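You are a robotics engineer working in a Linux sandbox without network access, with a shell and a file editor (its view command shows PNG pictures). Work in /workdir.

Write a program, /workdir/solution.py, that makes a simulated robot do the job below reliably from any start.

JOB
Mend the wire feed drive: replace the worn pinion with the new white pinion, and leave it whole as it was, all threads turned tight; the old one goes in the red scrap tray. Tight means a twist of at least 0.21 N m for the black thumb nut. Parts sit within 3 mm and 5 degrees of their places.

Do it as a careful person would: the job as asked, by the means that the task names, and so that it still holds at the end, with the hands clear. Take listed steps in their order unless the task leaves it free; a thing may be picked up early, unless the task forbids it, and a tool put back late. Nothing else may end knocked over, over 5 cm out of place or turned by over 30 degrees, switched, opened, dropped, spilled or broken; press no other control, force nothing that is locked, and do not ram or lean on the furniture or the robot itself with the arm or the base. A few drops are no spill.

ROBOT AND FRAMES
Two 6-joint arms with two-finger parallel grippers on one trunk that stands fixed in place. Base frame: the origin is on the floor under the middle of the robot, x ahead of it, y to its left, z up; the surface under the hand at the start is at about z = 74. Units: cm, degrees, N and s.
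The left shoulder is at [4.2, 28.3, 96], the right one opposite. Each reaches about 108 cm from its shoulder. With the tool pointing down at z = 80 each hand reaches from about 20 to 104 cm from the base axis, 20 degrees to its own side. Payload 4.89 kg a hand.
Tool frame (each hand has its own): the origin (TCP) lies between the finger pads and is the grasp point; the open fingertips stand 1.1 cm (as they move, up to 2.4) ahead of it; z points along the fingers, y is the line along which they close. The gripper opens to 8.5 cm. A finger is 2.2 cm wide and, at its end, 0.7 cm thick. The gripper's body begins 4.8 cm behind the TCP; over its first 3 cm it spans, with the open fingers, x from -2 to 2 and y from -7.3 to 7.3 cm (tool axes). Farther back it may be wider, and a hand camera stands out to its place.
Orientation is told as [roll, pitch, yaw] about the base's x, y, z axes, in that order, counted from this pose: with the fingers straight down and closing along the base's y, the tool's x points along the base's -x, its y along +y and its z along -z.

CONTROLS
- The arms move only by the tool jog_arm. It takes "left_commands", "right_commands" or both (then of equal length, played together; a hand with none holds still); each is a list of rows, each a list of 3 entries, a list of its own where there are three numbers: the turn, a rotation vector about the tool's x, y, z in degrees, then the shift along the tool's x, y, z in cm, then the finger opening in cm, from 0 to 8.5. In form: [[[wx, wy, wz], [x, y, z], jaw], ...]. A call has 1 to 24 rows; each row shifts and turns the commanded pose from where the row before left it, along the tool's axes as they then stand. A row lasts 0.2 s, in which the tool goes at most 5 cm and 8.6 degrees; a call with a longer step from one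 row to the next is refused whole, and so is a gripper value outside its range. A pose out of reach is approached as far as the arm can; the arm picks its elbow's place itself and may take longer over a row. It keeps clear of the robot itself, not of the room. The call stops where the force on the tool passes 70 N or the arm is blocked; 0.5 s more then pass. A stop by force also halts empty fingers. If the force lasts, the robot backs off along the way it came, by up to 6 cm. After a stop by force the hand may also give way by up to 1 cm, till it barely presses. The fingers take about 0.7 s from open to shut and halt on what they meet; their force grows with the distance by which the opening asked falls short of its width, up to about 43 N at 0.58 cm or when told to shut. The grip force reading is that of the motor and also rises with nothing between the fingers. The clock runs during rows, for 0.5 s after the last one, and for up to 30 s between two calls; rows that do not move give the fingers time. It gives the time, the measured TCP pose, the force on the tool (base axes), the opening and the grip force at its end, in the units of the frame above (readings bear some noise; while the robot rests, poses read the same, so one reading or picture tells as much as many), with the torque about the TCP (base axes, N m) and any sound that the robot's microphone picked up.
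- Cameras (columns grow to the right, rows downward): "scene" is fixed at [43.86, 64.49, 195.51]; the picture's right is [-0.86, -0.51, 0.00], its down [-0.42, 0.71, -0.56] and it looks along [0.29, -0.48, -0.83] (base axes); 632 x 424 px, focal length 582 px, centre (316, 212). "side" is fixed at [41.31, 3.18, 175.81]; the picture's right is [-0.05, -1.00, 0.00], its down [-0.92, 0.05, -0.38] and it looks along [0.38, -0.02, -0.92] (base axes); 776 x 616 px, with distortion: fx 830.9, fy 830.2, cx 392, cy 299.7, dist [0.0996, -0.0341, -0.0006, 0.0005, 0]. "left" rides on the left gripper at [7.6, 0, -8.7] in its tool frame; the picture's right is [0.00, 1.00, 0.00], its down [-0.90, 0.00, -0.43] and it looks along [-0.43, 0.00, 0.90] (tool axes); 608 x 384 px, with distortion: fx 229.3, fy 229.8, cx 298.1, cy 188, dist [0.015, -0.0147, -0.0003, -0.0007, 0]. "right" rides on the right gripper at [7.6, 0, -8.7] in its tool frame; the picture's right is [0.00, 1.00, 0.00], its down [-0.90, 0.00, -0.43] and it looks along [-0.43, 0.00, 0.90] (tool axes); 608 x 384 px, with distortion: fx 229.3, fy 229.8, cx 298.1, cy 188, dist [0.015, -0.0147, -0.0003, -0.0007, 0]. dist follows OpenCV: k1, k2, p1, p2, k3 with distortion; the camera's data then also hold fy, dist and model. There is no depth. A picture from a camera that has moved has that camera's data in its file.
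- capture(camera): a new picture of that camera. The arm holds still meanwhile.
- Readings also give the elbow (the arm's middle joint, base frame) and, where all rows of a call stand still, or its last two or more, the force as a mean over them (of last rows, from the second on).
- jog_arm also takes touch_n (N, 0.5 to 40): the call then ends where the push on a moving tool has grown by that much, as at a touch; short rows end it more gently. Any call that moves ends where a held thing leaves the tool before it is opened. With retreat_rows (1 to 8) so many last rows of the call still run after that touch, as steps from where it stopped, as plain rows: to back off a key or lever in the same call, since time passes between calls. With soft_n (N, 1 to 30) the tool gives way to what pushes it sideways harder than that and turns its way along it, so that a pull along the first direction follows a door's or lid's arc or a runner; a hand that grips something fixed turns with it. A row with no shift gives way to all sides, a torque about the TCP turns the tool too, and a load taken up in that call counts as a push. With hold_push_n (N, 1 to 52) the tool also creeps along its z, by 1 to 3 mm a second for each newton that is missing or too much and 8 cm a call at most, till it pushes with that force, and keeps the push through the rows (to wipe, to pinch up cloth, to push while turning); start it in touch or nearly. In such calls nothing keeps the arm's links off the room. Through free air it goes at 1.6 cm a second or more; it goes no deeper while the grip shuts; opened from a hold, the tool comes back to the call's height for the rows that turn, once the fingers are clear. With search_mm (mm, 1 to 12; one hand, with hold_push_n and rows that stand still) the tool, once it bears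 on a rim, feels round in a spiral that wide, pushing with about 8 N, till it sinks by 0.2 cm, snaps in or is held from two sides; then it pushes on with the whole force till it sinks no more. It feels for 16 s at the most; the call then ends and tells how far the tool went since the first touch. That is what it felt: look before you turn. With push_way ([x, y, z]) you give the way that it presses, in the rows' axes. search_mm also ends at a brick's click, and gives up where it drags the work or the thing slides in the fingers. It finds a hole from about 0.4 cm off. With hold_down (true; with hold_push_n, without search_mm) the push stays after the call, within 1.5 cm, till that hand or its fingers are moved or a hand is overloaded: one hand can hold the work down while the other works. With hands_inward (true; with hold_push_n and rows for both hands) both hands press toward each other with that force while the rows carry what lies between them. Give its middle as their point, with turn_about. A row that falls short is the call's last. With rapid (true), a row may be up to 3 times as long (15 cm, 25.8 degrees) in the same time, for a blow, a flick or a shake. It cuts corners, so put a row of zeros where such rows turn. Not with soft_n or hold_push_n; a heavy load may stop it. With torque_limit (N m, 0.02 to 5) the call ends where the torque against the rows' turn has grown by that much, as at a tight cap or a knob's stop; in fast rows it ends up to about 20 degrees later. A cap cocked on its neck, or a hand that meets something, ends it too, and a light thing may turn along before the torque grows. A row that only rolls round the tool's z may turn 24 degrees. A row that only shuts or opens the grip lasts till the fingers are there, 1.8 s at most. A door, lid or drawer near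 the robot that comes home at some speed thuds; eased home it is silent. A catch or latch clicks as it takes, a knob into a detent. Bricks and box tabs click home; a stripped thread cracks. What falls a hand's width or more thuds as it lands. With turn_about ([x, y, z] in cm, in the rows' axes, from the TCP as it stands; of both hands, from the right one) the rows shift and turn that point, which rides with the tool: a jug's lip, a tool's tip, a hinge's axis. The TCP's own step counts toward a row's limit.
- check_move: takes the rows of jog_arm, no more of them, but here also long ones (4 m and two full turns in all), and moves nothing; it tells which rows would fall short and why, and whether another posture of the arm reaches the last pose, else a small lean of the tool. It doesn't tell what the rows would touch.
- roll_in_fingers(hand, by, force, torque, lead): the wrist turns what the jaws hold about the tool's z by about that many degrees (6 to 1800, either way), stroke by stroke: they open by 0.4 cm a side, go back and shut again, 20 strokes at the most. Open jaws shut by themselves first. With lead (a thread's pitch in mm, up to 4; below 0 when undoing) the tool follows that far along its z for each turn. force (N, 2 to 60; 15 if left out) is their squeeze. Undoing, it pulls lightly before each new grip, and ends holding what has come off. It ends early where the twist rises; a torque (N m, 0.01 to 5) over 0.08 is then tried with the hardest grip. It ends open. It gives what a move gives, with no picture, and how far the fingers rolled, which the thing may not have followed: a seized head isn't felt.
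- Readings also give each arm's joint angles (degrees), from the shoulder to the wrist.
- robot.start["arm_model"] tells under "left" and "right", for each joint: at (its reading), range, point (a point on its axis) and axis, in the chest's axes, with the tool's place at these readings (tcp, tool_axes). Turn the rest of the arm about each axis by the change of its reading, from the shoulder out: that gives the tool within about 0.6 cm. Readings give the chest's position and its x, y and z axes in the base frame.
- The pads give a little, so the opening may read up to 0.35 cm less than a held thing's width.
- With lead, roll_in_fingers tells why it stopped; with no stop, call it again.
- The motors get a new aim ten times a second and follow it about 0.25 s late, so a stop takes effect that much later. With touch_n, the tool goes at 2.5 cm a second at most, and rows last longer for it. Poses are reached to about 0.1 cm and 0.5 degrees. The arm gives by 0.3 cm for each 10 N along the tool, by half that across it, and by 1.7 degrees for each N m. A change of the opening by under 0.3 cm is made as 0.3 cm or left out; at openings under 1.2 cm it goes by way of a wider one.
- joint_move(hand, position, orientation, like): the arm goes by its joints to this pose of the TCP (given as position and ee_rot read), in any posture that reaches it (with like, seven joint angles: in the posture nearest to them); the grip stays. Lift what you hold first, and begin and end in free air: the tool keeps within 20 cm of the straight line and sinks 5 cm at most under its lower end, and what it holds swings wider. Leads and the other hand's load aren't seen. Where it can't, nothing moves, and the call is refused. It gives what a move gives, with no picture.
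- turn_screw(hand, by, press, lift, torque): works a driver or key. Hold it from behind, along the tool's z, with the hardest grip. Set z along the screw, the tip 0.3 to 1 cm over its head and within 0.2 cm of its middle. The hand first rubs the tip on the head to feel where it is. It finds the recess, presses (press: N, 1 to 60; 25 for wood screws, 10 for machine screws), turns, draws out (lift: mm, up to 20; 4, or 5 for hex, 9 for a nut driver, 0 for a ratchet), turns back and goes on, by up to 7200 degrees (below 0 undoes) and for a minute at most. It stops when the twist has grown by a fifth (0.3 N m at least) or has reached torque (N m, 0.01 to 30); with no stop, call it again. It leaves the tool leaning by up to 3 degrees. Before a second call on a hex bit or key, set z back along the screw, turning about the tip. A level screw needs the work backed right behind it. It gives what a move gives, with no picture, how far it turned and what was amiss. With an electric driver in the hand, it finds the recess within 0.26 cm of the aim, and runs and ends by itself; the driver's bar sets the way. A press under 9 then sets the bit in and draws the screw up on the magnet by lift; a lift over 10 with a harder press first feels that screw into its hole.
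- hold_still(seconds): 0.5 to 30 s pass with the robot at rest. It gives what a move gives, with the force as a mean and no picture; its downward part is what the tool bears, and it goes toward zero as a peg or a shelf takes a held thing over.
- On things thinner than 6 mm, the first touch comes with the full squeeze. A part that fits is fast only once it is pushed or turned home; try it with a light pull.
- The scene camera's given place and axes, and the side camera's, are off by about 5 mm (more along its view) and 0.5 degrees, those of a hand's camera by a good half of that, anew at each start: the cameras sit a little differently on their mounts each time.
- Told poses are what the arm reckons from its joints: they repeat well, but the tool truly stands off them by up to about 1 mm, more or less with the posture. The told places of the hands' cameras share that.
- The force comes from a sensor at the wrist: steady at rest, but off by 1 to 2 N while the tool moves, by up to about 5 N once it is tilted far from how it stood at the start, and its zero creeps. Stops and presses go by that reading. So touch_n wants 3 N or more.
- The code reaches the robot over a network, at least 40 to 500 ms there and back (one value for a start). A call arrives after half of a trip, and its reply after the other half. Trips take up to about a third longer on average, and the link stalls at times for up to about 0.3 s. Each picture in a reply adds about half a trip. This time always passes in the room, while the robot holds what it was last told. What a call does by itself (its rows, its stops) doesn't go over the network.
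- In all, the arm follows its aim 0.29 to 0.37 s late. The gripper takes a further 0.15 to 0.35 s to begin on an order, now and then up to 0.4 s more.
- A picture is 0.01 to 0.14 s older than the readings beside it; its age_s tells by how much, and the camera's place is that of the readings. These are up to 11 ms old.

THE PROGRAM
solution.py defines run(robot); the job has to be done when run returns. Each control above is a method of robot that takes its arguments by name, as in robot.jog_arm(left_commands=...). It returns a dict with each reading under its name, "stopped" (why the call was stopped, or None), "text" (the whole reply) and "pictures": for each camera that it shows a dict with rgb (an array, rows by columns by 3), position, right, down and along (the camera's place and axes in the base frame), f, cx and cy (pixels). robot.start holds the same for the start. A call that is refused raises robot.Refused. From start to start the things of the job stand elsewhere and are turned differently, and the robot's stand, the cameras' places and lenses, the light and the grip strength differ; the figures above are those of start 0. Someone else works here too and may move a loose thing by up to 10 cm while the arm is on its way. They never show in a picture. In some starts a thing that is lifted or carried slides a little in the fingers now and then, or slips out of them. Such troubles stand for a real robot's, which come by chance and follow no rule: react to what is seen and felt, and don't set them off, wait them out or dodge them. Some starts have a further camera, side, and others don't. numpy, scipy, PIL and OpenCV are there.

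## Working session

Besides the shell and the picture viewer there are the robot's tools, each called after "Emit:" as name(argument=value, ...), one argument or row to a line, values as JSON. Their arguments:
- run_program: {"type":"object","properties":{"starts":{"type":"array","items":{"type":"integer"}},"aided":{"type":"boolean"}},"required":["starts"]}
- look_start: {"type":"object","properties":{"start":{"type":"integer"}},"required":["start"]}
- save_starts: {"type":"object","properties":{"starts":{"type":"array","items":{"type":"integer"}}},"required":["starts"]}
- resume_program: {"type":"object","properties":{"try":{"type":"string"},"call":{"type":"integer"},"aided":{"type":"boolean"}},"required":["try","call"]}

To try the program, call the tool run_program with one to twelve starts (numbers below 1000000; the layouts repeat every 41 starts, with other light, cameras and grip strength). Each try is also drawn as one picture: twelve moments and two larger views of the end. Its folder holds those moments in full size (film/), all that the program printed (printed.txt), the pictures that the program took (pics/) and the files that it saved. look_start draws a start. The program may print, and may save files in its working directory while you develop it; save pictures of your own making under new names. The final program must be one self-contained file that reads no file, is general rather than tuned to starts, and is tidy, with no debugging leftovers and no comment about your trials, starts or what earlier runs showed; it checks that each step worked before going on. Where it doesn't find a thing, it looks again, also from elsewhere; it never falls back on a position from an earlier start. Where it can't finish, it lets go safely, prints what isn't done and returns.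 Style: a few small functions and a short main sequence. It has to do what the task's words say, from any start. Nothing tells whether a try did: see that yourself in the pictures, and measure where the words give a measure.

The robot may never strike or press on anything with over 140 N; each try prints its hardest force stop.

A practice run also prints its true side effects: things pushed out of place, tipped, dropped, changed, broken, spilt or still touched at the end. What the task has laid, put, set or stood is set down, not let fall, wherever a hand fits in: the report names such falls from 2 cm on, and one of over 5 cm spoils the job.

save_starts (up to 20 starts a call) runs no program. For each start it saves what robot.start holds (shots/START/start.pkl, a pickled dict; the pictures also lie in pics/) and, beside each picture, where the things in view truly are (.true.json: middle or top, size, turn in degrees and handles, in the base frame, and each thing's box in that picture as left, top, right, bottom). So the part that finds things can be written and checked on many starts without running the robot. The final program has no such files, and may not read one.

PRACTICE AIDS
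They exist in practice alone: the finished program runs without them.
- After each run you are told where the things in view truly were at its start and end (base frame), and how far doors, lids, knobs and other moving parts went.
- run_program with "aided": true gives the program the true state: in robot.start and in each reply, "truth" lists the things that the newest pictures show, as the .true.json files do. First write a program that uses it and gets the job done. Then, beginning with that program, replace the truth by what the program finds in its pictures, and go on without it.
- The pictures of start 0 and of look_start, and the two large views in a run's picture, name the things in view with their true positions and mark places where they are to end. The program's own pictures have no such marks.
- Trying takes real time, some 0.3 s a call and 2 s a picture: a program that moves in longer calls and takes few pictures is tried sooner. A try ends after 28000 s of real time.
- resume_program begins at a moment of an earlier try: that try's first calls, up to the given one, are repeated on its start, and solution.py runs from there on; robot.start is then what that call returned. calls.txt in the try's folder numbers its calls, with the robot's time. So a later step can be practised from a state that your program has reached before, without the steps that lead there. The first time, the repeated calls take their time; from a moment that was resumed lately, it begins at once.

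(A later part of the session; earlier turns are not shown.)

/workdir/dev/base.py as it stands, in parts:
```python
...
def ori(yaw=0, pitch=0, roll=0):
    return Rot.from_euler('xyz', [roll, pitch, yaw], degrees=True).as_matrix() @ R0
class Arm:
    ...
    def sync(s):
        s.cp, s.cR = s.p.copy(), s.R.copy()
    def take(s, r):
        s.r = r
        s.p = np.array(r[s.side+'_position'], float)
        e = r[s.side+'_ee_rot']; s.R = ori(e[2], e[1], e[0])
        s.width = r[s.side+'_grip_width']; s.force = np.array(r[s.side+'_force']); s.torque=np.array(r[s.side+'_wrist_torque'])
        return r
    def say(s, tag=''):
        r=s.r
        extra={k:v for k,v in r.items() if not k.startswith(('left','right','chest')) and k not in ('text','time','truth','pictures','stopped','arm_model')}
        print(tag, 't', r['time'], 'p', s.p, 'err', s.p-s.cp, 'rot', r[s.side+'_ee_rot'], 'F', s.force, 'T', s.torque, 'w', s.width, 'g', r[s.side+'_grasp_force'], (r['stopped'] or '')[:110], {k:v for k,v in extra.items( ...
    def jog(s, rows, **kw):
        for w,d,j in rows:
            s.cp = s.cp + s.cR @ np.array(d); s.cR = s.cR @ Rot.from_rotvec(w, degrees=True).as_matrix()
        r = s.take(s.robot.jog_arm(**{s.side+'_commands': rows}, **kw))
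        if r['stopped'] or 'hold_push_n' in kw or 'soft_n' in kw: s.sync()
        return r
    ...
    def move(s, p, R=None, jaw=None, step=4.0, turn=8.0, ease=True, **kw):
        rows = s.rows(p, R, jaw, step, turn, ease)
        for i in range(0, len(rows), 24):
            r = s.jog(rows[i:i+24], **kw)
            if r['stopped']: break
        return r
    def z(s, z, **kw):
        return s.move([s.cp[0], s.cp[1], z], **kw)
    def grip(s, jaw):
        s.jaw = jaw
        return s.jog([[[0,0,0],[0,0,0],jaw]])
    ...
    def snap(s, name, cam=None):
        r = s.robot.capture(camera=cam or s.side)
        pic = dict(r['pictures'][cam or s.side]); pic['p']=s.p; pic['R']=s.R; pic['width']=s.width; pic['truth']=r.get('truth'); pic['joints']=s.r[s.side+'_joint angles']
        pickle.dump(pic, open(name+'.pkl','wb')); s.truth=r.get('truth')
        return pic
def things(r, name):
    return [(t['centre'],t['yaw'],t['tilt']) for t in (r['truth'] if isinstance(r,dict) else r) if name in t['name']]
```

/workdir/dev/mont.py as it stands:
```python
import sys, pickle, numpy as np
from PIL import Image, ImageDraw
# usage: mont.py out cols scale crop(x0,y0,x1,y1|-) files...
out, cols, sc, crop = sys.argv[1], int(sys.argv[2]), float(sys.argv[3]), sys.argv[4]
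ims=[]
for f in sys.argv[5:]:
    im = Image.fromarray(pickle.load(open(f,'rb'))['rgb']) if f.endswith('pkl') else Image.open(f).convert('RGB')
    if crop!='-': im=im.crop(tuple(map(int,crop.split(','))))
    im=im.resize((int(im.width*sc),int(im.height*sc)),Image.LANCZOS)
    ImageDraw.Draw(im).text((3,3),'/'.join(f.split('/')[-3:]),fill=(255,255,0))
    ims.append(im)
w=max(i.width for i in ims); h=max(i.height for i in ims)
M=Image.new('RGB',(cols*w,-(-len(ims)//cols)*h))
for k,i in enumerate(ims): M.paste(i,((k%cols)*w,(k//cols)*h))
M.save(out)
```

Emit:
resume_program(
  try="006_start0",
  call=112,
  aided=true,
)

```text
start 0: the program ran to its end; ended at 742 s after 100 calls; force stops 0; side effects: fd pinion is still touched; picture: runs/007_start0/film.png
truly, at the start (base frame, cm): white pinion middle [77.7, 23.9, 74.9], turned 141.0 degrees; brass wire guide middle [79.9, 10.0, 83.1], turned -90.0 degrees; red bearing bar middle [77.0, 10.0, 84.9], turned -90.0 degrees; steel feed roller middle [77.0, 13.2, 83.1], turned -90.0 degrees; steel feed roller middle [77.0, 6.8, 83.1], turned -90.0 degrees; black thumb nut middle [77.0, 13.2, 86.2], turned -90.0 degrees; black thumb nut middle [77.0, 6.8, 86.2], turned -90.0 degrees; worn pinion middle [77.0, 10.0, 82.0], turned -90.0 degrees; scrap top [80.0, -22.0, 74.4], turned -90.0 degrees; red scrap tray middle [80.0, -22.0, 75.5], turned -90.0 degrees
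truly, at the end (base frame, cm): white pinion middle [77.7, 23.9, 87.7], turned 141.0 degrees; brass wire guide middle [54.4, 19.9, 75.1], turned -90.0 degrees; red bearing bar middle [64.7, 9.8, 74.5], turned -94.0 degrees; steel feed roller middle [61.9, 21.9, 75.2], turned -90.0 degrees; steel feed roller middle [62.6, 30.0, 75.2], turned -90.0 degrees; blue pinion cap middle [55.0, 27.9, 74.6], turned -90.0 degrees; black thumb nut middle [60.8, 6.1, 74.8], turned 68.0 degrees; black thumb nut middle [60.6, 14.2, 74.8], turned 34.0 degrees; worn pinion middle [54.8, 0.1, 74.9], turned -90.0 degrees; scrap top [80.0, -22.0, 74.4], turned -90.0 degrees; leaflet middle [111.1, 16.8, 87.3], turned -90.0 degrees; red scrap tray middle [80.0, -22.0, 75.5], turned -90.0 degrees
T [-0.04  0.02 -0.02] w 1.88 g 42.9  
pull t 633.5 p [77.05 10.09 86.44] err [0.05 0.09 0.04] rot [-0.2, 0.2, 90.4] F [ 0.3 -0.1  0.2] T [-0.01  0.03 -0.01] w 1.88 g 42.7  
pull t 635.2 p [77.03 10.09 86.6 ] err [0.03 0.09 0.05] rot [-0.2, 0.2, 90.4] F [ 0.3 -0.3  0.6] T [ 0.03  0.03 -0.01] w 1.88 g 42.4  
pull t 636.8 p [77.05 10.1  86.78] err [0.05 0.1  0.08] rot [-0.2, 0.2, 90.4] F [0.  0.4 0.4] T [-0.05 -0.03 -0.02] w 1.88 g 42.4  
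cap lifted t 639.0 p [77.04 10.1  90.06] err [0.04 0.1  0.06] rot [-0.2, 0.2, 90.4] F [ 0.2 -0.1 -0.1] T [ 0.02  0.01 -0.04] w 1.88 g 42.4  
over t 643.2 p [54.98 28.12 89.99] err [-0.02  0.12 -0.01] rot [-0.2, 0.2, 90.4] F [ 0.5 -0.3  0.5] T [ 0.05  0.05 -0.02] w 1.88 g 42.9  
above t 645.8 p [55.02 28.06 77.44] err [ 0.02  0.06 -0.06] rot [-0.2, 0.2, 90.4] F [0.1 0.1 1.1] T [-0.02  0.01  0.  ] w 1.88 g 42.7  
touch t 649.4 p [55.04 28.05 76.47] err [0. 0. 0.] rot [-0.2, 0.2, 90.4] F [-0.1  0.   0.9] T [-0.02 -0.05  0.  ] w 1.88 g 43.3 stopped in row 13 (left hand): the force on the tool changed by as much as was asked; the commanded pose now l 
[([55.0, 27.9, 74.6], -90.0, 0)]
at t 674.6 p [76.89  9.9  84.41] err [-0.11 -0.1   0.01] rot [0.1, 0.3, 89.8] F [-0.3 -0.8  0.5] T [ 0.08 -0.04 -0.01] w 2.77 g 0.1  
grip t 676.4 p [76.98  9.9  84.42] err [-0.02 -0.1   0.02] rot [0.0, 0.3, 89.8] F [ 2.7 -0.3  1.7] T [ 0.04 -0.1  -0.03] w 1.82 g 42.9  
pull t 678.4 p [76.97  9.89 85.4 ] err [-0.03 -0.11 -0.  ] rot [0.1, 0.3, 89.8] F [ 0.4 -0.1  0.2] T [ 0.   -0.02 -0.02] w 1.82 g 43.0  
worn lifted t 680.8 p [76.93  9.94 90.03] err [-0.07 -0.06  0.03] rot [0.1, 0.3, 89.8] F [ 0.1 -0.2 -0.3] T [ 0.03 -0.02 -0.02] w 1.82 g 42.5  
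over t 684.6 p [54.85  0.02 90.08] err [-0.15  0.02  0.08] rot [0.1, 0.3, 89.8] F [0.4 0.2 0.4] T [-0.02  0.04 -0.03] w 1.82 g 43.0  
above t 687.0 p [54.82  0.05 78.43] err [-0.18  0.05  0.13] rot [0.1, 0.3, 89.8] F [-0.4 -0.8  0.7] T [ 0.11 -0.07  0.  ] w 1.82 g 42.8  
touch t 690.9 p [54.85  0.04 77.31] err [0. 0. 0.] rot [0.1, 0.3, 89.8] F [ 0.3 -0.2  1.5] T [0.   0.02 0.  ] w 1.82 g 43.0 stopped in row 14 (left hand): the force on the tool changed by as much as was asked; the commanded pose now l 
[([54.8, 0.1, 74.9], -90.0, 0)]
grip t 739.4 p [77.73 23.82 77.32] err [ 0.03 -0.08  0.02] rot [-0.1, -0.1, -90.2] F [-0.2 -0.4  0.9] T [ 0.04 -0.04  0.  ] w 1.88 g 42.4  
held t 741.9 p [77.74 23.81 90.05] err [ 0.04 -0.09  0.05] rot [-0.1, -0.1, -90.2] F [ 0.1 -0.2  0.2] T [ 0.01 -0.01 -0.03] w 1.88 g 43.0
```

```bash
cd /workdir; D=$(ls -d runs/* | tail -1); cut -c1-250 $D/printed.txt | head -24; tail -1 $D/calls.txt
```

```text
at t 580.1 p [80.37 10.02 85.02] err [-0.03  0.02  0.02] rot [0.2, 0.1, -0.1] F [ 0.4 -0.1  0.5] T [ 0.01  0.05 -0.02] w 2.97 g 0.1  
grip t 582.1 p [80.37  9.97 85.05] err [-0.03 -0.03  0.05] rot [0.1, 0.1, -0.1] F [ 0.4 -2.6  0.7] T [0.   0.05 0.  ] w 1.82 g 42.8  
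guide lifted t 584.8 p [80.38 10.03 90.04] err [-0.02  0.03  0.04] rot [0.2, 0.1, -0.1] F [ 0.  -0.6 -0.5] T [ 0.09 -0.01 -0.03] w 1.82 g 42.6  
over t 588.8 p [55.01 19.97 90.04] err [ 0.01 -0.03  0.04] rot [0.2, 0.1, -0.1] F [ 0.6 -0.7 -0.5] T [ 0.09  0.08 -0.01] w 1.82 g 42.5  
above t 591.2 p [54.95 19.89 78.07] err [-0.05 -0.11  0.07] rot [0.2, 0.1, -0.1] F [ 0.3 -0.4  0. ] T [0.05 0.02 0.01] w 1.82 g 42.8  
touch t 595.1 p [54.98 19.88 76.99] err [0. 0. 0.] rot [0.2, 0.1, -0.1] F [ 0.6 -0.3  0.6] T [0.03 0.03 0.  ] w 1.82 g 43.4 stopped in row 14 (left hand): the force on the tool changed by as much as was asked; the commanded pose now l 
[([54.4, 19.9, 75.1], -90.0, 0)]
at t 621.3 p [77.07 10.11 85.6 ] err [0.07 0.11 0.1 ] rot [-0.2, 0.2, 89.9] F [ 0.2 -0.4  0.5] T [0.06 0.03 0.  ] w 2.84 g 0.0  
grip t 623.2 p [77.01 10.08 85.54] err [0.01 0.08 0.04] rot [-0.1, 0.2, 90.4] F [-1.6 -0.3  0.4] T [ 0.04  0.06 -0.01] w 1.88 g 42.8  
pull t 625.2 p [77.01 10.08 85.54] err [ 0.01  0.08 -0.11] rot [-0.2, 0.2, 90.4] F [ 0.  -0.5 -4.6] T [ 0.02  0.01 -0.01] w 1.88 g 42.5  
pull t 626.9 p [77.05 10.08 85.89] err [0.05 0.08 0.09] rot [-0.2, 0.2, 90.4] F [ 0.3 -0.4  0.8] T [ 0.04  0.03 -0.01] w 1.88 g 43.4  {'heard': 'pop'}
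pull t 628.5 p [77.03 10.1  85.98] err [0.03 0.1  0.03] rot [-0.2, 0.2, 90.4] F [ 0.  -0.1  0.3] T [ 0.   -0.02 -0.02] w 1.88 g 43.3  
pull t 630.2 p [77.03 10.09 86.17] err [0.03 0.09 0.07] rot [-0.2, 0.2, 90.4] F [0.2 0.2 0.4] T [-0.05  0.03 -0.02] w 1.88 g 43.6  
pull t 631.8 p [77.04 10.11 86.26] err [0.04 0.11 0.01] rot [-0.2, 0.2, 90.4] F [0.2 0.1 0.4] T [-0.04  0.02 -0.02] w 1.88 g 42.9  
pull t 633.5 p [77.05 10.09 86.44] err [0.05 0.09 0.04] rot [-0.2, 0.2, 90.4] F [ 0.3 -0.1  0.2] T [-0.01  0.03 -0.01] w 1.88 g 42.7  
pull t 635.2 p [77.03 10.09 86.6 ] err [0.03 0.09 0.05] rot [-0.2, 0.2, 90.4] F [ 0.3 -0.3  0.6] T [ 0.03  0.03 -0.01] w 1.88 g 42.4  
pull t 636.8 p [77.05 10.1  86.78] err [0.05 0.1  0.08] rot [-0.2, 0.2, 90.4] F [0.  0.4 0.4] T [-0.05 -0.03 -0.02] w 1.88 g 42.4  
cap lifted t 639.0 p [77.04 10.1  90.06] err [0.04 0.1  0.06] rot [-0.2, 0.2, 90.4] F [ 0.2 -0.1 -0.1] T [ 0.02  0.01 -0.04] w 1.88 g 42.4  
over t 643.2 p [54.98 28.12 89.99] err [-0.02  0.12 -0.01] rot [-0.2, 0.2, 90.4] F [ 0.5 -0.3  0.5] T [ 0.05  0.05 -0.02] w 1.88 g 42.9  
above t 645.8 p [55.02 28.06 77.44] err [ 0.02  0.06 -0.06] rot [-0.2, 0.2, 90.4] F [0.1 0.1 1.1] T [-0.02  0.01  0.  ] w 1.88 g 42.7  
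touch t 649.4 p [55.04 28.05 76.47] err [0. 0. 0.] rot [-0.2, 0.2, 90.4] F [-0.1  0.   0.9] T [-0.02 -0.05  0.  ] w 1.88 g 43.3 stopped in row 13 (left hand): the force on the tool changed by as much as was asked; the commanded pose now l 
[([55.0, 27.9, 74.6], -90.0, 0)]
at t 674.6 p [76.89  9.9  84.41] err [-0.11 -0.1   0.01] rot [0.1, 0.3, 89.8] F [-0.3 -0.8  0.5] T [ 0.08 -0.04 -0.01] w 2.77 g 0.1  
grip t 676.4 p [76.98  9.9  84.42] err [-0.02 -0.1   0.02] rot [0.0, 0.3, 89.8] F [ 2.7 -0.3  1.7] T [ 0.04 -0.1  -0.03] w 1.82 g 42.9  
212 742.1 s capture
```

```bash
cd /workdir; D=runs/007_start0; python3 dev/mont.py v/a.png 3 3.2 200,100,400,300 $D/guide_grip.pkl $D/guide_held2.pkl $D/cap_held2.pkl $D/worn_grip.pkl $D/white_grip.pkl $D/bare_s0.pkl ; python3 dev/mont.py v/b.png 2 4.5 190,10,390,170 $D/worn_t90.pkl $D/bare_t90.pkl $D/white_top.pkl;  python3 dev/mont.py v/c.png 2 4.5 200,170,400,330 $D/bare_front.pkl $D/bare_side.pkl; python3 - <<'EOF'
from PIL import Image
b=Image.open('v/b.png'); c=Image.open('v/c.png'); b.paste(c.crop((0,0,900,720)),(900,720)); b.save('v/b.png')
EOF
```

```text
(no output)
```

View /workdir/v/a.png

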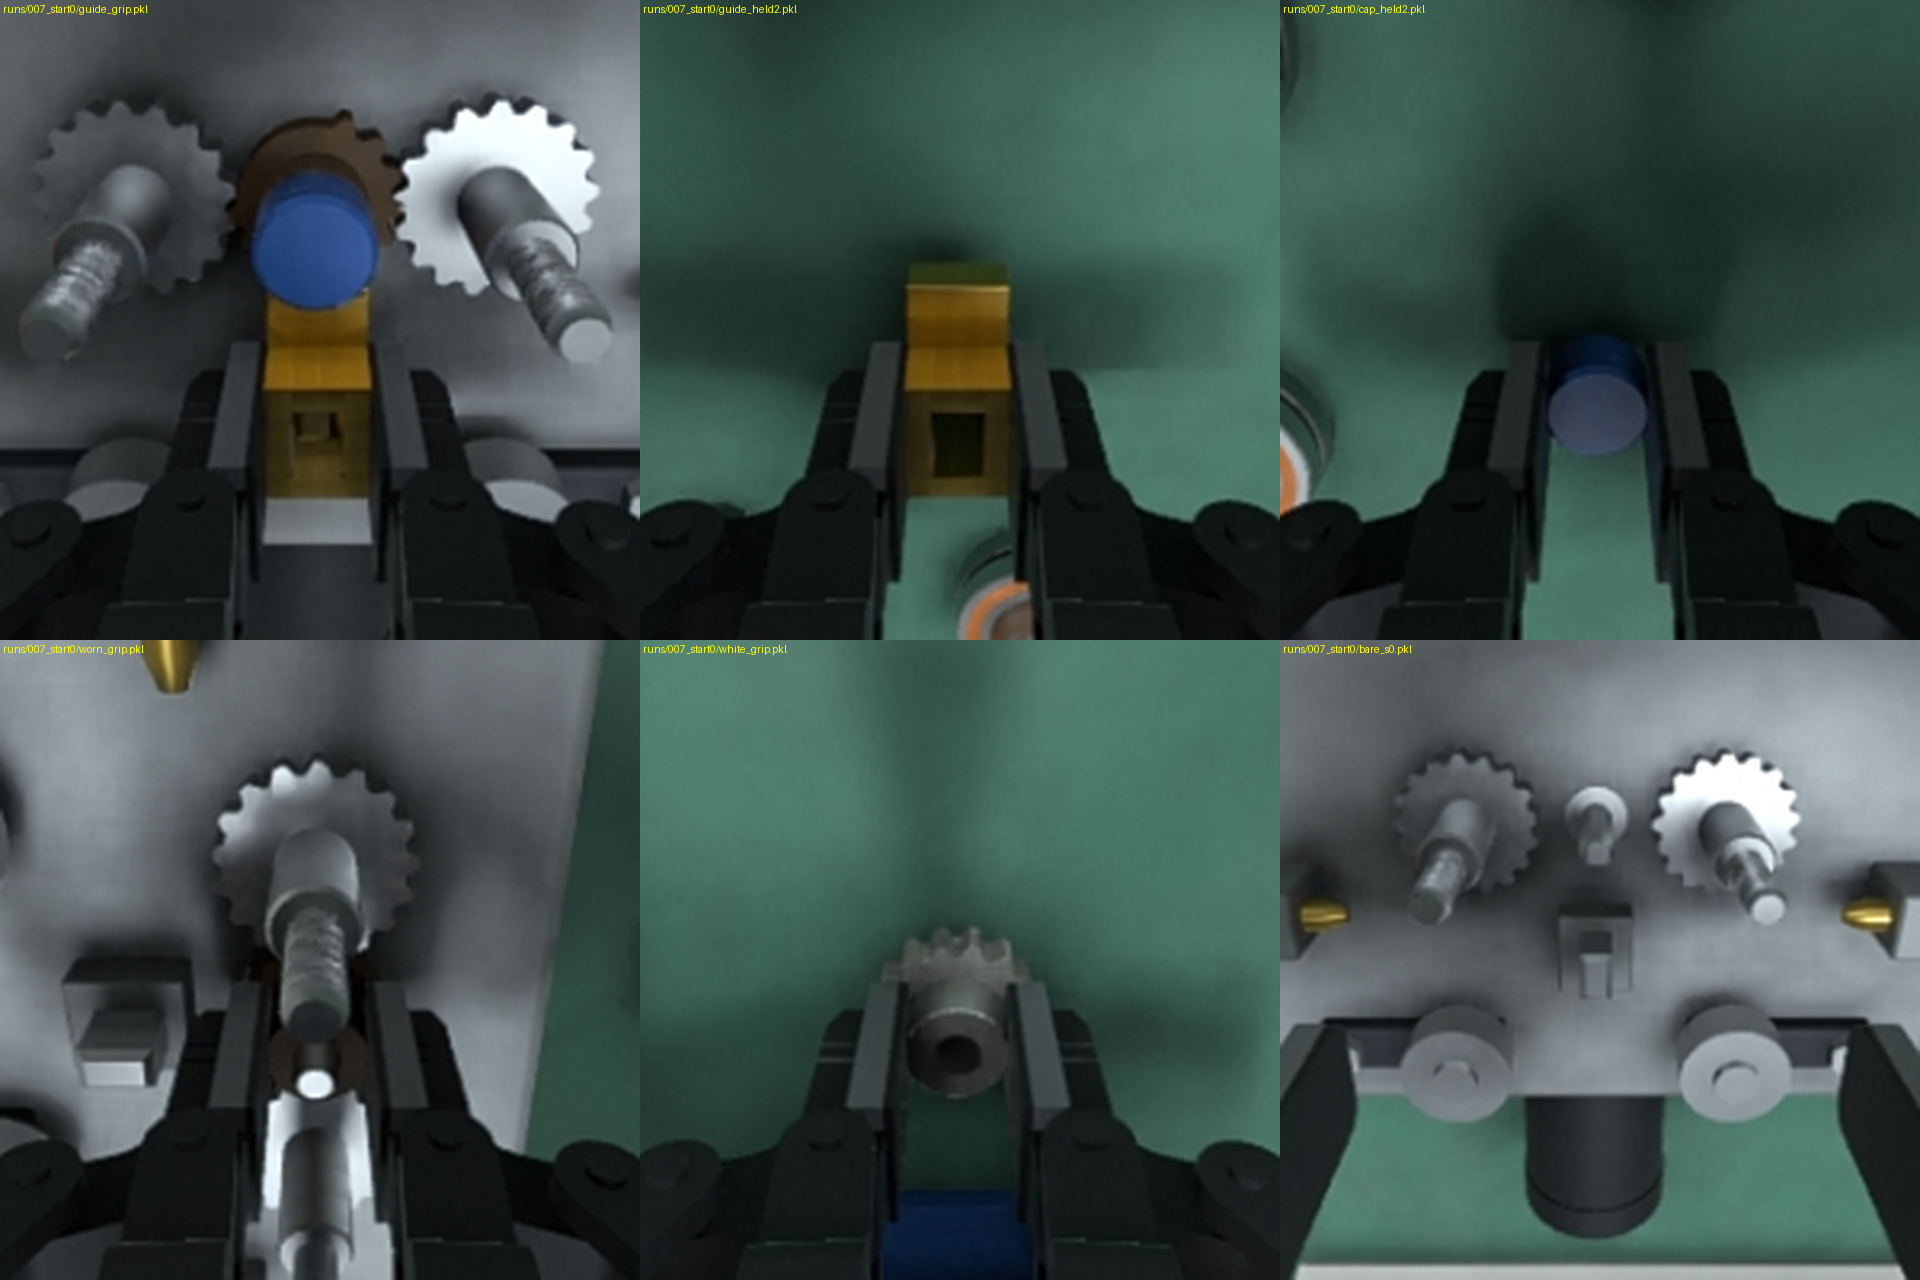

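View /workdir/v/b.png

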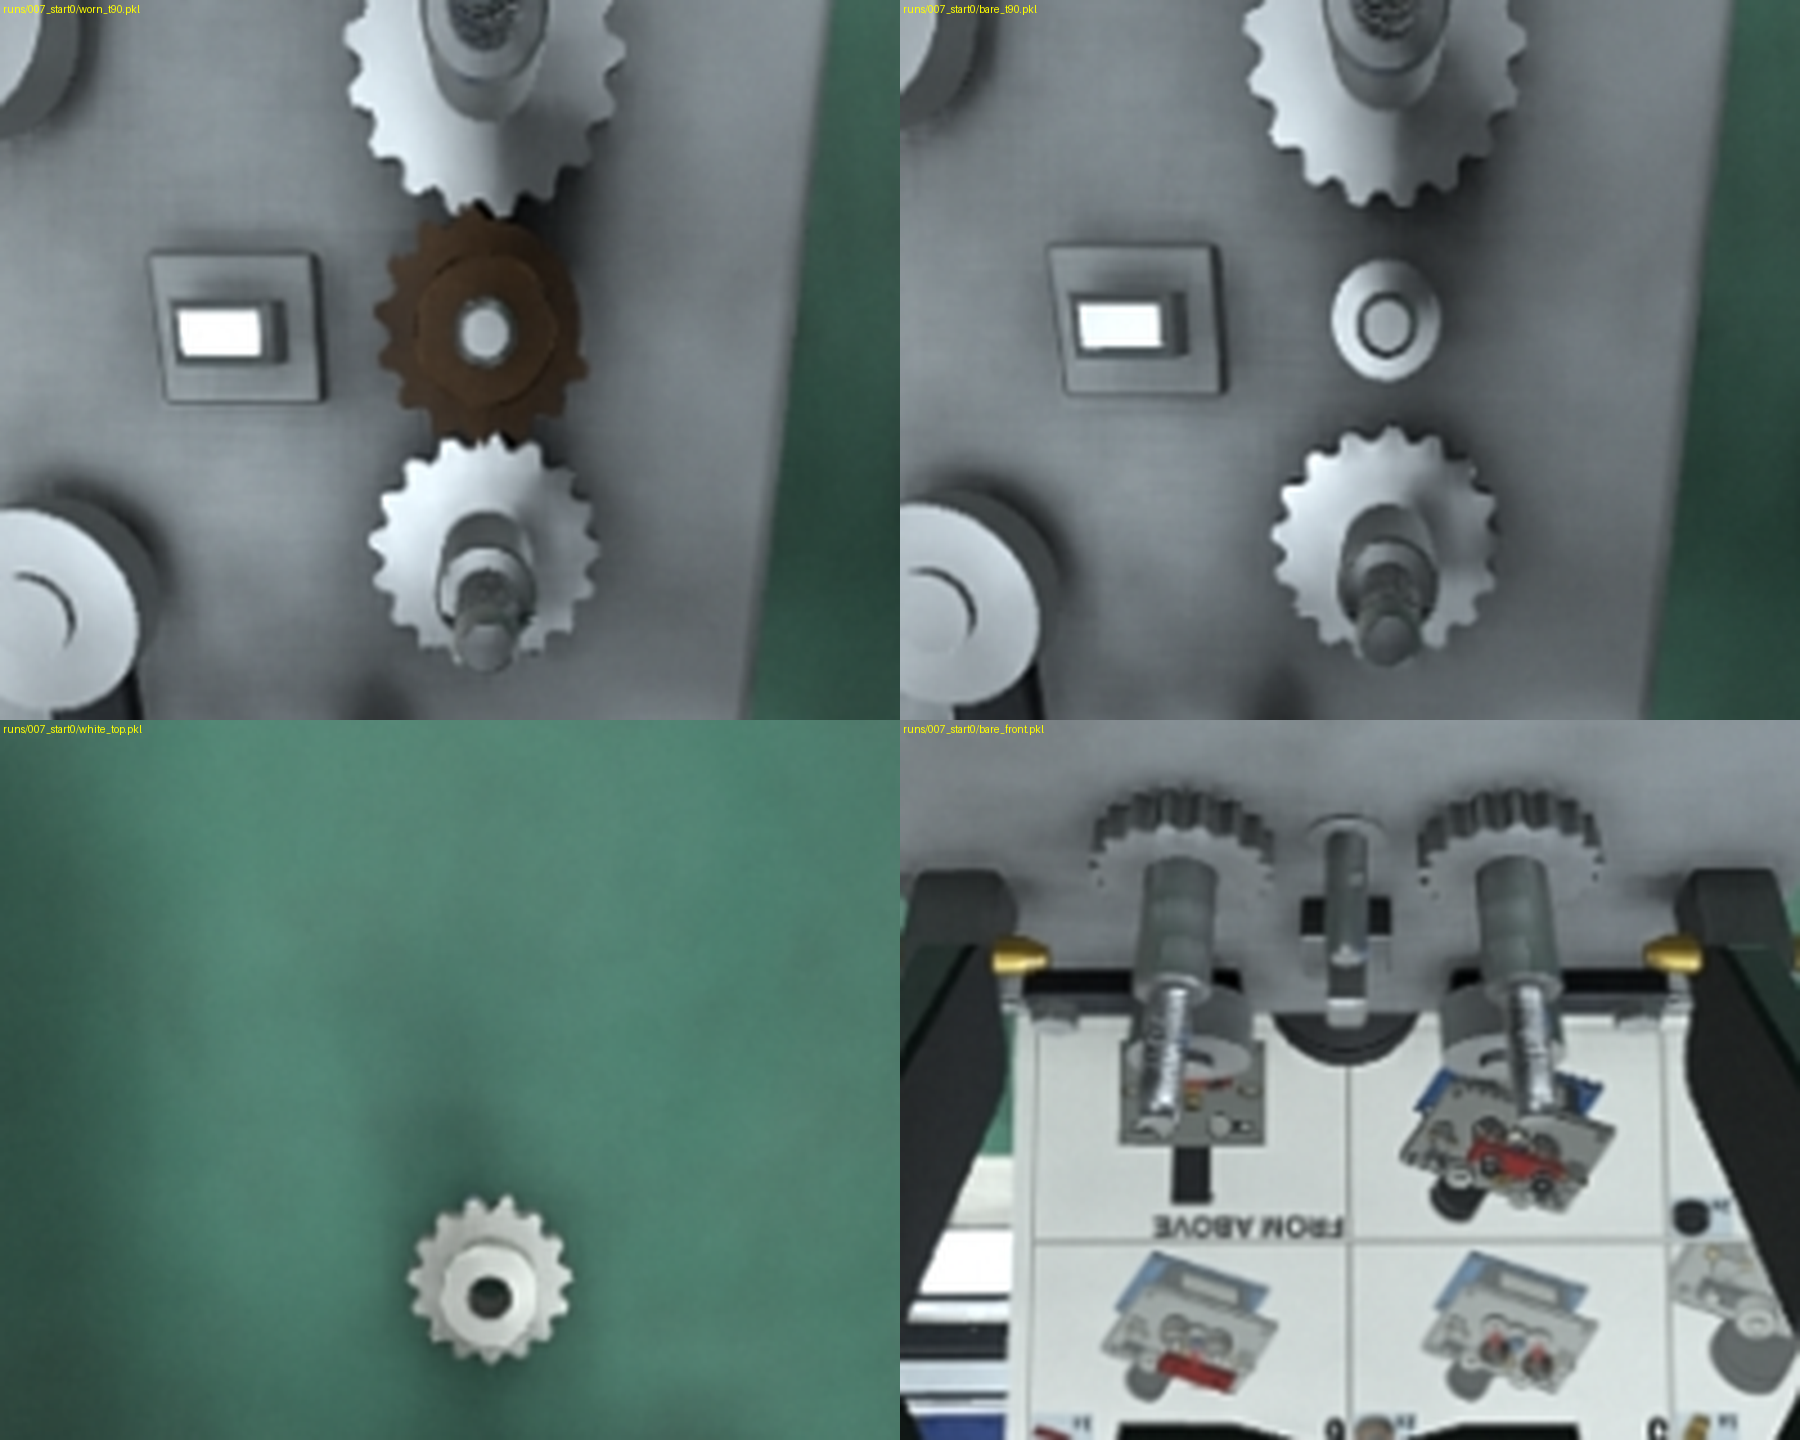

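```bash
cd /workdir; python3 - <<'EOF'
s=open('dev/base.py').read()
s=s.replace("""        for w,d,j in rows:
            s.cp""","""        p0=s.cp.copy()
        for w,d,j in rows:
            s.cp""")
s=s.replace("        if r['stopped'] or 'hold_push_n'","""        if r['stopped'] and "row's line" in r['stopped'] and np.linalg.norm(s.cp-p0)>1e-6:
            u=(s.cp-p0)/np.linalg.norm(s.cp-p0); s.cp=p0+u*((s.p-p0)@u)
        elif r['stopped'] or 'hold_push_n'""")
s=s.replace("    def grip(s","""    def exact(s, p, R=None, **kw):
        p=np.array(p,float); R = s.cR if R is None else R
        s.move(p+[0,0,0.6], R, **kw)
        for dz in (0.3,0):
            s.sync(); s.move(p+[0,0,dz], R)
        s.sync()
    def grip(s""")
open('dev/base.py','w').write(s)
EOF
cat > dev/e5.py <<'EOF'
C = np.array([77.,10,0])
def truth(a, key, k=0, near=None):
    a.snap('tmp','side'); t=things(a.truth,key); a.snap('tmp'); t+=things(a.truth,key)
    if near is not None: t.sort(key=lambda q: np.hypot(q[0][0]-near[0],q[0][1]-near[1]))
    print('truth',key,t[:1]); return t[0] if t else None
def probe(a, name, xy, yaw, z0, z1, offs, n=8):
    for o in offs:
        a.exact([xy[0]+o[0],xy[1]+o[1],z0], ori(yaw)); p=a.p.copy()
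        a.z(z1-0.3, step=0.25, ease=False, touch_n=n); print(name, o, 'from', p, 'to', a.p, 'short %.2f'%(a.p[2]-z1), 'F',a.force, 'w', a.width, a.r.get('heard',''), flush=True)
        if o is not offs[-1]: a.z(z0+0.6, step=1)
def pick(a, xy, z, yaw, jaw):
    a.move([xy[0],xy[1],90], ori(yaw), jaw=jaw); a.exact([xy[0],xy[1],z]); a.grip(0); a.say('grip'); a.z(90, step=2)
def run(robot):
    a = Arm(robot, 'left'); a.jaw=0
    a.move(C+[0,0,90], ori(0), step=2.5); a.move(C+[0,0,90], ori(90)); a.snap('white_over')
    probe(a,'white',C,90,87.6,84.42,[(0,0),(0,0.1),(0,0.15),(0,0.2),(0,-0.1),(0,-0.15),(0,-0.2),(0.15,0),(-0.15,0),(0,0)])
    truth(a,'white'); a.snap('white_in')
    for yaw in (96,102,108):
        a.z(88.2); probe(a,'white yaw%d'%yaw,C,yaw,87.6,84.42,[(0,0)]); a.snap('white_in%d'%yaw)
    a.grip(2.8); a.z(90); truth(a,'white')
    pick(a,(55.0,27.95),76.5,90,2.8)
    a.move(C+[0,0,90], ori(90), step=2.5)
    probe(a,'cap',C,90,87.2,85.5,[(0,0.15),(0,-0.15),(0,0.1),(0,-0.1),(0,0)], n=4)
    for k in range(8):
        a.z(a.cp[2]-0.12); a.say('press')
        if a.force[2]>35: break
    a.snap('cap_in'); a.z(a.p[2]); a.grip(2.8); a.z(90); truth(a,'cap')
    pick(a,(54.97,19.9),77.0,0,3.0)
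    a.move(C+[3.4,0,90], ori(0), step=2.5)
    probe(a,'guide',C+[3.4,0,0],0,87.4,85.0,[(0,0),(0.1,0),(0.15,0),(-0.1,0),(-0.15,0),(0,0.15),(0,-0.15),(0,0)])
    a.grip(3.0); a.z(90); truth(a,'guide')
EOF
cat dev/base.py dev/e5.py > solution.py
```

```text
(no output)
```

Emit:
resume_program(
  try="007_start0",
  call=212,
  aided=true,
)

```text
start 0: the program ran to its end; ended at 1067 s after 170 calls; force stops 0; side effects: none; picture: runs/008_start0/film.png
truly, at the start (base frame, cm): white pinion middle [77.7, 23.9, 74.9], turned 141.0 degrees; brass wire guide middle [79.9, 10.0, 83.1], turned -90.0 degrees; red bearing bar middle [77.0, 10.0, 84.9], turned -90.0 degrees; steel feed roller middle [77.0, 13.2, 83.1], turned -90.0 degrees; steel feed roller middle [77.0, 6.8, 83.1], turned -90.0 degrees; black thumb nut middle [77.0, 13.2, 86.2], turned -90.0 degrees; black thumb nut middle [77.0, 6.8, 86.2], turned -90.0 degrees; worn pinion middle [77.0, 10.0, 82.0], turned -90.0 degrees; scrap top [80.0, -22.0, 74.4], turned -90.0 degrees; red scrap tray middle [80.0, -22.0, 75.5], turned -90.0 degrees
truly, at the end (base frame, cm): white pinion middle [77.0, 10.0, 82.0], turned -21.0 degrees; brass wire guide middle [79.8, 10.0, 83.1], turned -90.0 degrees; red bearing bar middle [64.7, 9.8, 74.5], turned -94.0 degrees; steel feed roller middle [61.9, 21.9, 75.2], turned -90.0 degrees; steel feed roller middle [62.6, 30.0, 75.2], turned -90.0 degrees; blue pinion cap middle [77.0, 10.0, 83.6], turned -90.0 degrees; black thumb nut middle [60.8, 6.1, 74.8], turned 68.0 degrees; black thumb nut middle [60.6, 14.2, 74.8], turned 34.0 degrees; worn pinion middle [54.8, 0.1, 74.9], turned -90.0 degrees; scrap top [80.0, -22.0,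 74.4], turned -90.0 degrees; leaflet middle [111.1, 16.8, 87.3], turned -90.0 degrees; red scrap tray middle [80.0, -22.0, 75.5], turned -90.0 degrees
7.18] to [77.03  9.88 86.08] short 0.58 F [-0.6  1.4  1. ] w 1.88 
cap (0, 0.1) from [77.08 10.12 87.26] to [77.06 10.01 85.98] short 0.48 F [-1.4 -1.1  0.1] w 1.88 
cap (0, -0.1) from [76.97  9.84 87.19] to [77.03  9.92 85.73] short 0.23 F [-0.3  0.5  2.2] w 1.88 
cap (0, 0) from [77.02 10.08 87.15] to [76.97 10.   85.7 ] short 0.20 F [-0.1  0.4  1.9] w 1.88 
press t 953.8 p [76.98 10.   85.69] err [-0.04 -0.08  0.11] rot [-0.3, 0.0, 89.9] F [0.  0.3 3.5] T [-0.05 -0.04  0.  ] w 1.88 g 42.5  
press t 955.5 p [76.98  9.99 85.69] err [-0.04 -0.09  0.23] rot [-0.3, 0.0, 89.9] F [-0.3  0.2  5.5] T [-0.04 -0.02  0.  ] w 1.88 g 42.8  
press t 957.3 p [77.01  9.98 85.67] err [-0.01 -0.1   0.33] rot [-0.3, 0.0, 89.9] F [-1.1  0.6  9.2] T [-0.05 -0.03  0.  ] w 1.88 g 43.1  
press t 959.0 p [77.    9.96 85.59] err [-0.02 -0.12  0.37] rot [-0.4, 0.0, 89.9] F [-0.7 -1.4  9.2] T [-0.02 -0.01  0.  ] w 1.88 g 42.8  {'heard': 'snap'}
press t 960.6 p [77.    9.96 85.58] err [-0.02 -0.12  0.48] rot [-0.3, 0.0, 89.9] F [-2.2  1.  11.4] T [-0.02  0.02  0.  ] w 1.88 g 42.7  
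press t 962.2 p [77.    9.96 85.58] err [-0.02 -0.12  0.6 ] rot [-0.3, 0.0, 89.9] F [-3.   1.  13.3] T [ 0.02  0.01 -0.01] w 1.88 g 42.7  
press t 963.9 p [77.    9.96 85.58] err [-0.02 -0.12  0.72] rot [-0.4, 0.0, 89.9] F [-3.3  1.2 15. ] T [0.   0.05 0.  ] w 1.88 g 42.7  
press t 965.5 p [77.    9.96 85.58] err [-0.02 -0.12  0.84] rot [-0.4, 0.0, 89.9] F [-4.1  1.6 17.5] T [0.03 0.09 0.  ] w 1.88 g 42.8  
truth cap [([77.0, 10.0, 83.6], -90.0, 0)]
grip t 982.2 p [55.09 19.87 76.99] err [0. 0. 0.] rot [0.0, 0.1, 0.3] F [0.  0.3 0.9] T [-0.06 -0.05  0.  ] w 1.82 g 43.4  
guide (0, 0) from [80.46  9.96 87.5 ] to [80.48  9.95 85.04] short 0.04 F [-1.1  0.4  6.4] w 1.82 
guide (0.1, 0) from [80.44  9.97 87.39] to [80.46  9.99 85.03] short 0.03 F [-0.9  0.6  5.3] w 1.82 
guide (0.15, 0) from [80.56  9.98 87.42] to [80.51  9.96 85.04] short 0.04 F [-1.4  0.4  8.1] w 1.82 
guide (-0.1, 0) from [80.27 10.01 87.37] to [80.41  9.95 86.2 ] short 1.20 F [ 4.8 -1.1 -1.9] w 1.82 
guide (-0.15, 0) from [80.24 10.02 87.4 ] to [80.17  9.98 87.27] short 2.27 F [0.6 0.1 1.5] w 1.82 
guide (0, 0.15) from [80.34 10.19 87.44] to [80.38 10.17 86.44] short 1.44 F [-0.4  0.4  2.1] w 1.82 
guide (0, -0.15) from [80.41  9.91 87.37] to [80.44  9.88 85.04] short 0.04 F [2.3 1.1 5.3] w 1.82 
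guide (0, 0) from [80.33 10.08 87.44] to [80.44  9.94 85.03] short 0.03 F [ 0.9 -2.1  6.5] w 1.82 
truth guide [([79.8, 10.0, 83.1], -90.0, 0)]
```

```bash
cd /workdir; D=$(ls -d runs/* | tail -1); cut -c1-200 $D/printed.txt | head -32; tail -1 $D/calls.txt
```

```text
white (0, 0) from [76.98  9.99 87.58] to [76.99 10.03 84.42] short 0.00 F [-1.6  0.5  7.4] w 1.88 
white (0, 0.1) from [77.05 10.09 87.55] to [77.02 10.   84.44] short 0.02 F [-1.8 -4.1  6.2] w 1.88 
white (0, 0.15) from [77.05 10.11 87.57] to [77.02 10.02 84.42] short 0.00 F [ 0.5 -0.8  1.8] w 1.88 
white (0, 0.2) from [77.01 10.21 87.57] to [77.   10.03 84.45] short 0.03 F [ 0.1 -3.6  1.7] w 1.88 
white (0, -0.1) from [77.08  9.89 87.55] to [77.02  9.96 84.43] short 0.01 F [0.9 2.7 5.7] w 1.88 
white (0, -0.15) from [77.    9.82 87.56] to [77.03  9.92 84.43] short 0.01 F [-0.2  0.3  1.8] w 1.88 
white (0, -0.2) from [76.98  9.79 87.64] to [77.01  9.86 86.92] short 2.50 F [0.4 2.4 1.4] w 1.88 
white (0.15, 0) from [77.2   9.92 87.61] to [77.05  9.96 84.43] short 0.01 F [-1.2  0.3  1.8] w 1.88 
white (-0.15, 0) from [76.82 10.   87.62] to [76.96 10.01 84.45] short 0.03 F [ 3.6 -1.3  5.7] w 1.88 
white (0, 0) from [76.98  9.97 87.61] to [77.    9.97 84.43] short 0.01 F [-1.3  0.6  6.9] w 1.88 
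truth white [([77.0, 10.0, 82.1], -38.0, 0)]
white yaw96 (0, 0) from [76.99 10.02 87.6 ] to [77.   10.01 84.43] short 0.01 F [-1.   0.1  7.1] w 1.88 
white yaw102 (0, 0) from [76.93  9.97 87.62] to [76.94  9.98 84.44] short 0.02 F [-1.4  0.8  7.9] w 1.88 
white yaw108 (0, 0) from [76.99  9.96 87.54] to [77.02  9.96 84.43] short 0.01 F [-1.3  0.5  5.3] w 1.88 
truth white [([77.0, 10.0, 82.0], -21.0, 0)]
grip t 901.6 p [55.03 27.92 76.52] err [0.   0.   0.01] rot [0.0, -0.1, 89.9] F [0.1 0.4 1. ] T [-0.05  0.01  0.01] w 1.88 g 42.7  
cap (0, 0.15) from [76.92 10.17 87.22] to [76.97 10.04 85.92] short 0.42 F [ 1.9 -3.3  0.2] w 1.88 
cap (0, -0.15) from [76.99  9.8  87.18] to [77.03  9.88 86.08] short 0.58 F [-0.6  1.4  1. ] w 1.88 
cap (0, 0.1) from [77.08 10.12 87.26] to [77.06 10.01 85.98] short 0.48 F [-1.4 -1.1  0.1] w 1.88 
cap (0, -0.1) from [76.97  9.84 87.19] to [77.03  9.92 85.73] short 0.23 F [-0.3  0.5  2.2] w 1.88 
cap (0, 0) from [77.02 10.08 87.15] to [76.97 10.   85.7 ] short 0.20 F [-0.1  0.4  1.9] w 1.88 
press t 953.8 p [76.98 10.   85.69] err [-0.04 -0.08  0.11] rot [-0.3, 0.0, 89.9] F [0.  0.3 3.5] T [-0.05 -0.04  0.  ] w 1.88 g 42.5  
press t 955.5 p [76.98  9.99 85.69] err [-0.04 -0.09  0.23] rot [-0.3, 0.0, 89.9] F [-0.3  0.2  5.5] T [-0.04 -0.02  0.  ] w 1.88 g 42.8  
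press t 957.3 p [77.01  9.98 85.67] err [-0.01 -0.1   0.33] rot [-0.3, 0.0, 89.9] F [-1.1  0.6  9.2] T [-0.05 -0.03  0.  ] w 1.88 g 43.1  
press t 959.0 p [77.    9.96 85.59] err [-0.02 -0.12  0.37] rot [-0.4, 0.0, 89.9] F [-0.7 -1.4  9.2] T [-0.02 -0.01  0.  ] w 1.88 g 42.8  {'heard': 'snap'}
press t 960.6 p [77.    9.96 85.58] err [-0.02 -0.12  0.48] rot [-0.3, 0.0, 89.9] F [-2.2  1.  11.4] T [-0.02  0.02  0.  ] w 1.88 g 42.7  
press t 962.2 p [77.    9.96 85.58] err [-0.02 -0.12  0.6 ] rot [-0.3, 0.0, 89.9] F [-3.   1.  13.3] T [ 0.02  0.01 -0.01] w 1.88 g 42.7  
press t 963.9 p [77.    9.96 85.58] err [-0.02 -0.12  0.72] rot [-0.4, 0.0, 89.9] F [-3.3  1.2 15. ] T [0.   0.05 0.  ] w 1.88 g 42.7  
press t 965.5 p [77.    9.96 85.58] err [-0.02 -0.12  0.84] rot [-0.4, 0.0, 89.9] F [-4.1  1.6 17.5] T [0.03 0.09 0.  ] w 1.88 g 42.8  
truth cap [([77.0, 10.0, 83.6], -90.0, 0)]
grip t 982.2 p [55.09 19.87 76.99] err [0. 0. 0.] rot [0.0, 0.1, 0.3] F [0.  0.3 0.9] T [-0.06 -0.05  0.  ] w 1.82 g 43.4  
guide (0, 0) from [80.46  9.96 87.5 ] to [80.48  9.95 85.04] short 0.04 F [-1.1  0.4  6.4] w 1.82 
382 1066.5 s capture
```

```bash
cd /workdir; python3 - <<'EOF'
s=open('dev/e5.py').read()
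s=s[:s.index('def run')]
s+='''
def spin(a, deg, dz=0, per=24, **kw):
    n=int(np.ceil(abs(deg)/per))
    return a.jog([[[0,0,deg/n],[0,0,dz/n],a.jaw]]*n, **kw)
def run(robot):
    a = Arm(robot, 'left')
    pick(a,(61.93,21.95),77.88,90,3.6); a.z(92)
    a.move(C+[0,3.2,92], ori(90), step=2.5)
    probe(a,'roller',C+[0,3.2,0],90,90.8,85.8,[(0,0),(0,0.2),(-0.2,0),(0,0)])
    a.grip(3.6); a.z(92); truth(a,'roller',near=(77,13))
    pick(a,(62.6,30.0),77.88,90,3.6); a.z(92)
    a.move(C+[0,-3.2,92], ori(90), step=2.5)
    probe(a,'roller',C+[0,-3.2,0],90,90.8,85.8,[(0,0)])
    a.grip(3.6); a.z(92); truth(a,'roller',near=(77,7))
    pick(a,(64.7,9.8),76.5,86,4.0); a.z(92); truth(a,'bar')
    a.move(C+[0,0,92], ori(90), step=2.5); truth(a,'bar')
    probe(a,'bar',C,90,89.6,86.9,[(0,0),(0,0.1),(0,0.2),(0,-0.1),(0,-0.2),(0.12,0),(-0.12,0),(0,0)])
    a.grip(4.0); a.z(92); truth(a,'bar')
    pick(a,(60.8,6.1),76.65,0,4.0); a.z(92); a.snap('nut_held')
    a.move(C+[0,3.2,92], ori(0), step=2.5); a.move(C+[0,3.2,92], ori(140))
    probe(a,'nut',C+[0,3.2,0],140,89.8,88.0,[(0,0),(0,0.1),(0,0.2),(0,-0.2),(0,0)], n=4)
    a.move(C+[0,3.2,a.p[2]]); truth(a,'nut',near=(77,13))
    for k in range(10):
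        a.jaw=0
        r=spin(a,280,280/360*0.125,torque_limit=0.15); a.say('turn')
        if r['stopped']: break
        a.grip(3.6); spin(a,-280); a.grip(0); a.say('regrip')
    truth(a,'nut',near=(77,13))
    for k in range(10):
        spin(a,2); a.say('tight')
        if abs(a.torque[2])>0.3: break
    a.grip(3.6); a.sync(); a.z(92); truth(a,'nut',near=(77,13))
    a.move([60.6,14.2,92], ori(0))
    pick(a,(60.6,14.2),76.65,0,4.0); a.z(92)
    a.move(C+[0,-3.2,92], ori(0), step=2.5)
    probe(a,'nut',C+[0,-3.2,0],0,89.8,88.0,[(0,0)], n=4)
    for k in range(5):
        r=a.take(robot.roll_in_fingers(hand='left', by=1800, force=30, lead=1.25, torque=0.3)); a.say('roll'); a.sync()
        truth(a,'nut',near=(77,7))
        if r['stopped']: break
'''
open('dev/e6.py','w').write(s)
EOF
cat dev/base.py dev/e6.py > solution.py
```

```text
(no output)
```

Emit:
resume_program(
  try="008_start0",
  call=382,
  aided=true,
)

```text
start 0: the program ran to its end; ended at 1624 s after 203 calls; force stops 0; side effects: none; picture: runs/009_start0/film.png
truly, at the start (base frame, cm): white pinion middle [77.7, 23.9, 74.9], turned 141.0 degrees; brass wire guide middle [79.9, 10.0, 83.1], turned -90.0 degrees; red bearing bar middle [77.0, 10.0, 84.9], turned -90.0 degrees; steel feed roller middle [77.0, 13.2, 83.1], turned -90.0 degrees; steel feed roller middle [77.0, 6.8, 83.1], turned -90.0 degrees; black thumb nut middle [77.0, 13.2, 86.2], turned -90.0 degrees; black thumb nut middle [77.0, 6.8, 86.2], turned -90.0 degrees; worn pinion middle [77.0, 10.0, 82.0], turned -90.0 degrees; scrap top [80.0, -22.0, 74.4], turned -90.0 degrees; red scrap tray middle [80.0, -22.0, 75.5], turned -90.0 degrees
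truly, at the end (base frame, cm): white pinion middle [77.0, 10.0, 82.0], turned -21.0 degrees; red bearing bar middle [77.0, 9.9, 84.9], turned -91.0 degrees; steel feed roller middle [77.0, 13.2, 83.1], turned -90.0 degrees; steel feed roller middle [77.0, 6.8, 83.1], turned -90.0 degrees; black thumb nut middle [77.0, 13.2, 86.2], turned -34.0 degrees; black thumb nut middle [77.0, 6.8, 86.2], turned -155.0 degrees; worn pinion middle [54.8, 0.1, 74.9], turned -90.0 degrees; scrap top [80.0, -22.0, 74.4], turned -90.0 degrees; red scrap tray middle [80.0, -22.0, 75.5], turned -90.0 degrees; leaflet middle [111.1, 16.8, 87.3], turned -90.0 degrees
in row 4 (left hand): the torque grew by the amount asked; the commanded pose is now the measured one 
truth nut [([77.0, 13.2, 86.2], -14.0, 0)]
tight t 1399.2 p [77.04 13.2  87.88] err [0. 0. 0.] rot [-0.1, -0.1, 73.6] F [-0.1 -0.4  0.2] T [ 0.05 -0.05  0.02] w 2.81 g 42.9  
tight t 1400.3 p [77.04 13.2  87.88] err [0. 0. 0.] rot [-0.1, -0.1, 71.7] F [ 0.4 -0.4 -0.1] T [0.03 0.01 0.02] w 2.81 g 43.0  
tight t 1401.3 p [77.04 13.2  87.88] err [0. 0. 0.] rot [-0.1, -0.1, 69.6] F [ 0.2 -0.3  0.4] T [ 0.02 -0.01  0.01] w 2.81 g 43.1  
tight t 1402.4 p [77.04 13.19 87.88] err [ 0.   -0.01  0.  ] rot [-0.1, -0.1, 67.6] F [ 0.3 -0.3  0. ] T [0.02 0.01 0.  ] w 2.81 g 42.9  
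tight t 1403.5 p [77.05 13.19 87.87] err [ 0.01 -0.01 -0.01] rot [-0.1, -0.1, 65.7] F [0.1 0.  0.5] T [-0.04 -0.03  0.02] w 2.81 g 42.4  
tight t 1404.5 p [77.05 13.19 87.87] err [ 0.01 -0.01 -0.01] rot [-0.1, -0.1, 63.6] F [ 0.1 -0.1  0.6] T [0.   0.02 0.01] w 2.81 g 43.1  
tight t 1405.6 p [77.05 13.19 87.87] err [ 0.01 -0.01 -0.01] rot [-0.1, -0.1, 61.5] F [ 0.1 -0.1  0.2] T [-0.01 -0.04  0.03] w 2.81 g 42.6  
tight t 1406.7 p [77.05 13.19 87.87] err [ 0.01 -0.01 -0.01] rot [-0.1, -0.1, 59.9] F [ 0.  -0.1  0.2] T [-0.01 -0.02  0.02] w 2.81 g 43.6  
tight t 1407.9 p [77.05 13.19 87.87] err [ 0.01 -0.01 -0.01] rot [-0.1, -0.1, 57.9] F [-0.1  0.2 -0.2] T [-0.06 -0.05  0.02] w 2.81 g 43.0  
tight t 1409.0 p [77.06 13.19 87.87] err [ 0.02 -0.01 -0.01] rot [-0.1, -0.1, 55.9] F [-0.2 -0.3  0. ] T [-0.01 -0.05  0.04] w 2.81 g 42.3  
truth nut [([77.0, 13.2, 86.2], -34.0, 0)]
grip t 1424.4 p [60.5  14.19 76.74] err [0. 0. 0.] rot [0.0, 0.2, -0.1] F [-0.1  0.2  0.7] T [-0.03 -0.04  0.01] w 2.67 g 42.7  
nut (0, 0) from [77.08  6.76 89.81] to [76.99  6.74 89.06] short 1.06 F [-2.2  0.1 -0.2] w 2.67 
roll t 1507.0 p [77.1   6.74 89.19] err [ 0.02 -0.02  0.13] rot [-0.5, 0.4, -170.6] F [ 0.1 -0.4  0.5] T [ 0.06 -0.01 -0.01] w 4.09 g 0.0  {'fingers rolled': 1070.0, 'strokes': 7}
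truth nut [([77.0, 6.8, 86.6], 46.0, 0)]
roll t 1574.6 p [77.03  6.73 88.85] err [-0.07 -0.01 -0.34] rot [0.2, 0.5, -170.5] F [ 0.  -0.5  0.7] T [ 0.07 -0.01 -0.01] w 4.09 g 0.1  {'fingers rolled': 900.0, 'strokes': 6}
truth nut [([77.0, 6.8, 86.3], -135.0, 0)]
roll t 1623.0 p [76.97  6.76 88.83] err [-0.06  0.03 -0.02] rot [0.3, -0.7, -11.1] F [ 0.  -0.4 -0.1] T [ 0.02 -0.03 -0.01] w 4.09 g 0.1 the twist at the wrist rose to the torque asked for {'fingers rolled': 361.0, 'strokes': 5}
truth nut [([77.0, 6.8, 86.2], -155.0, 0)]
```

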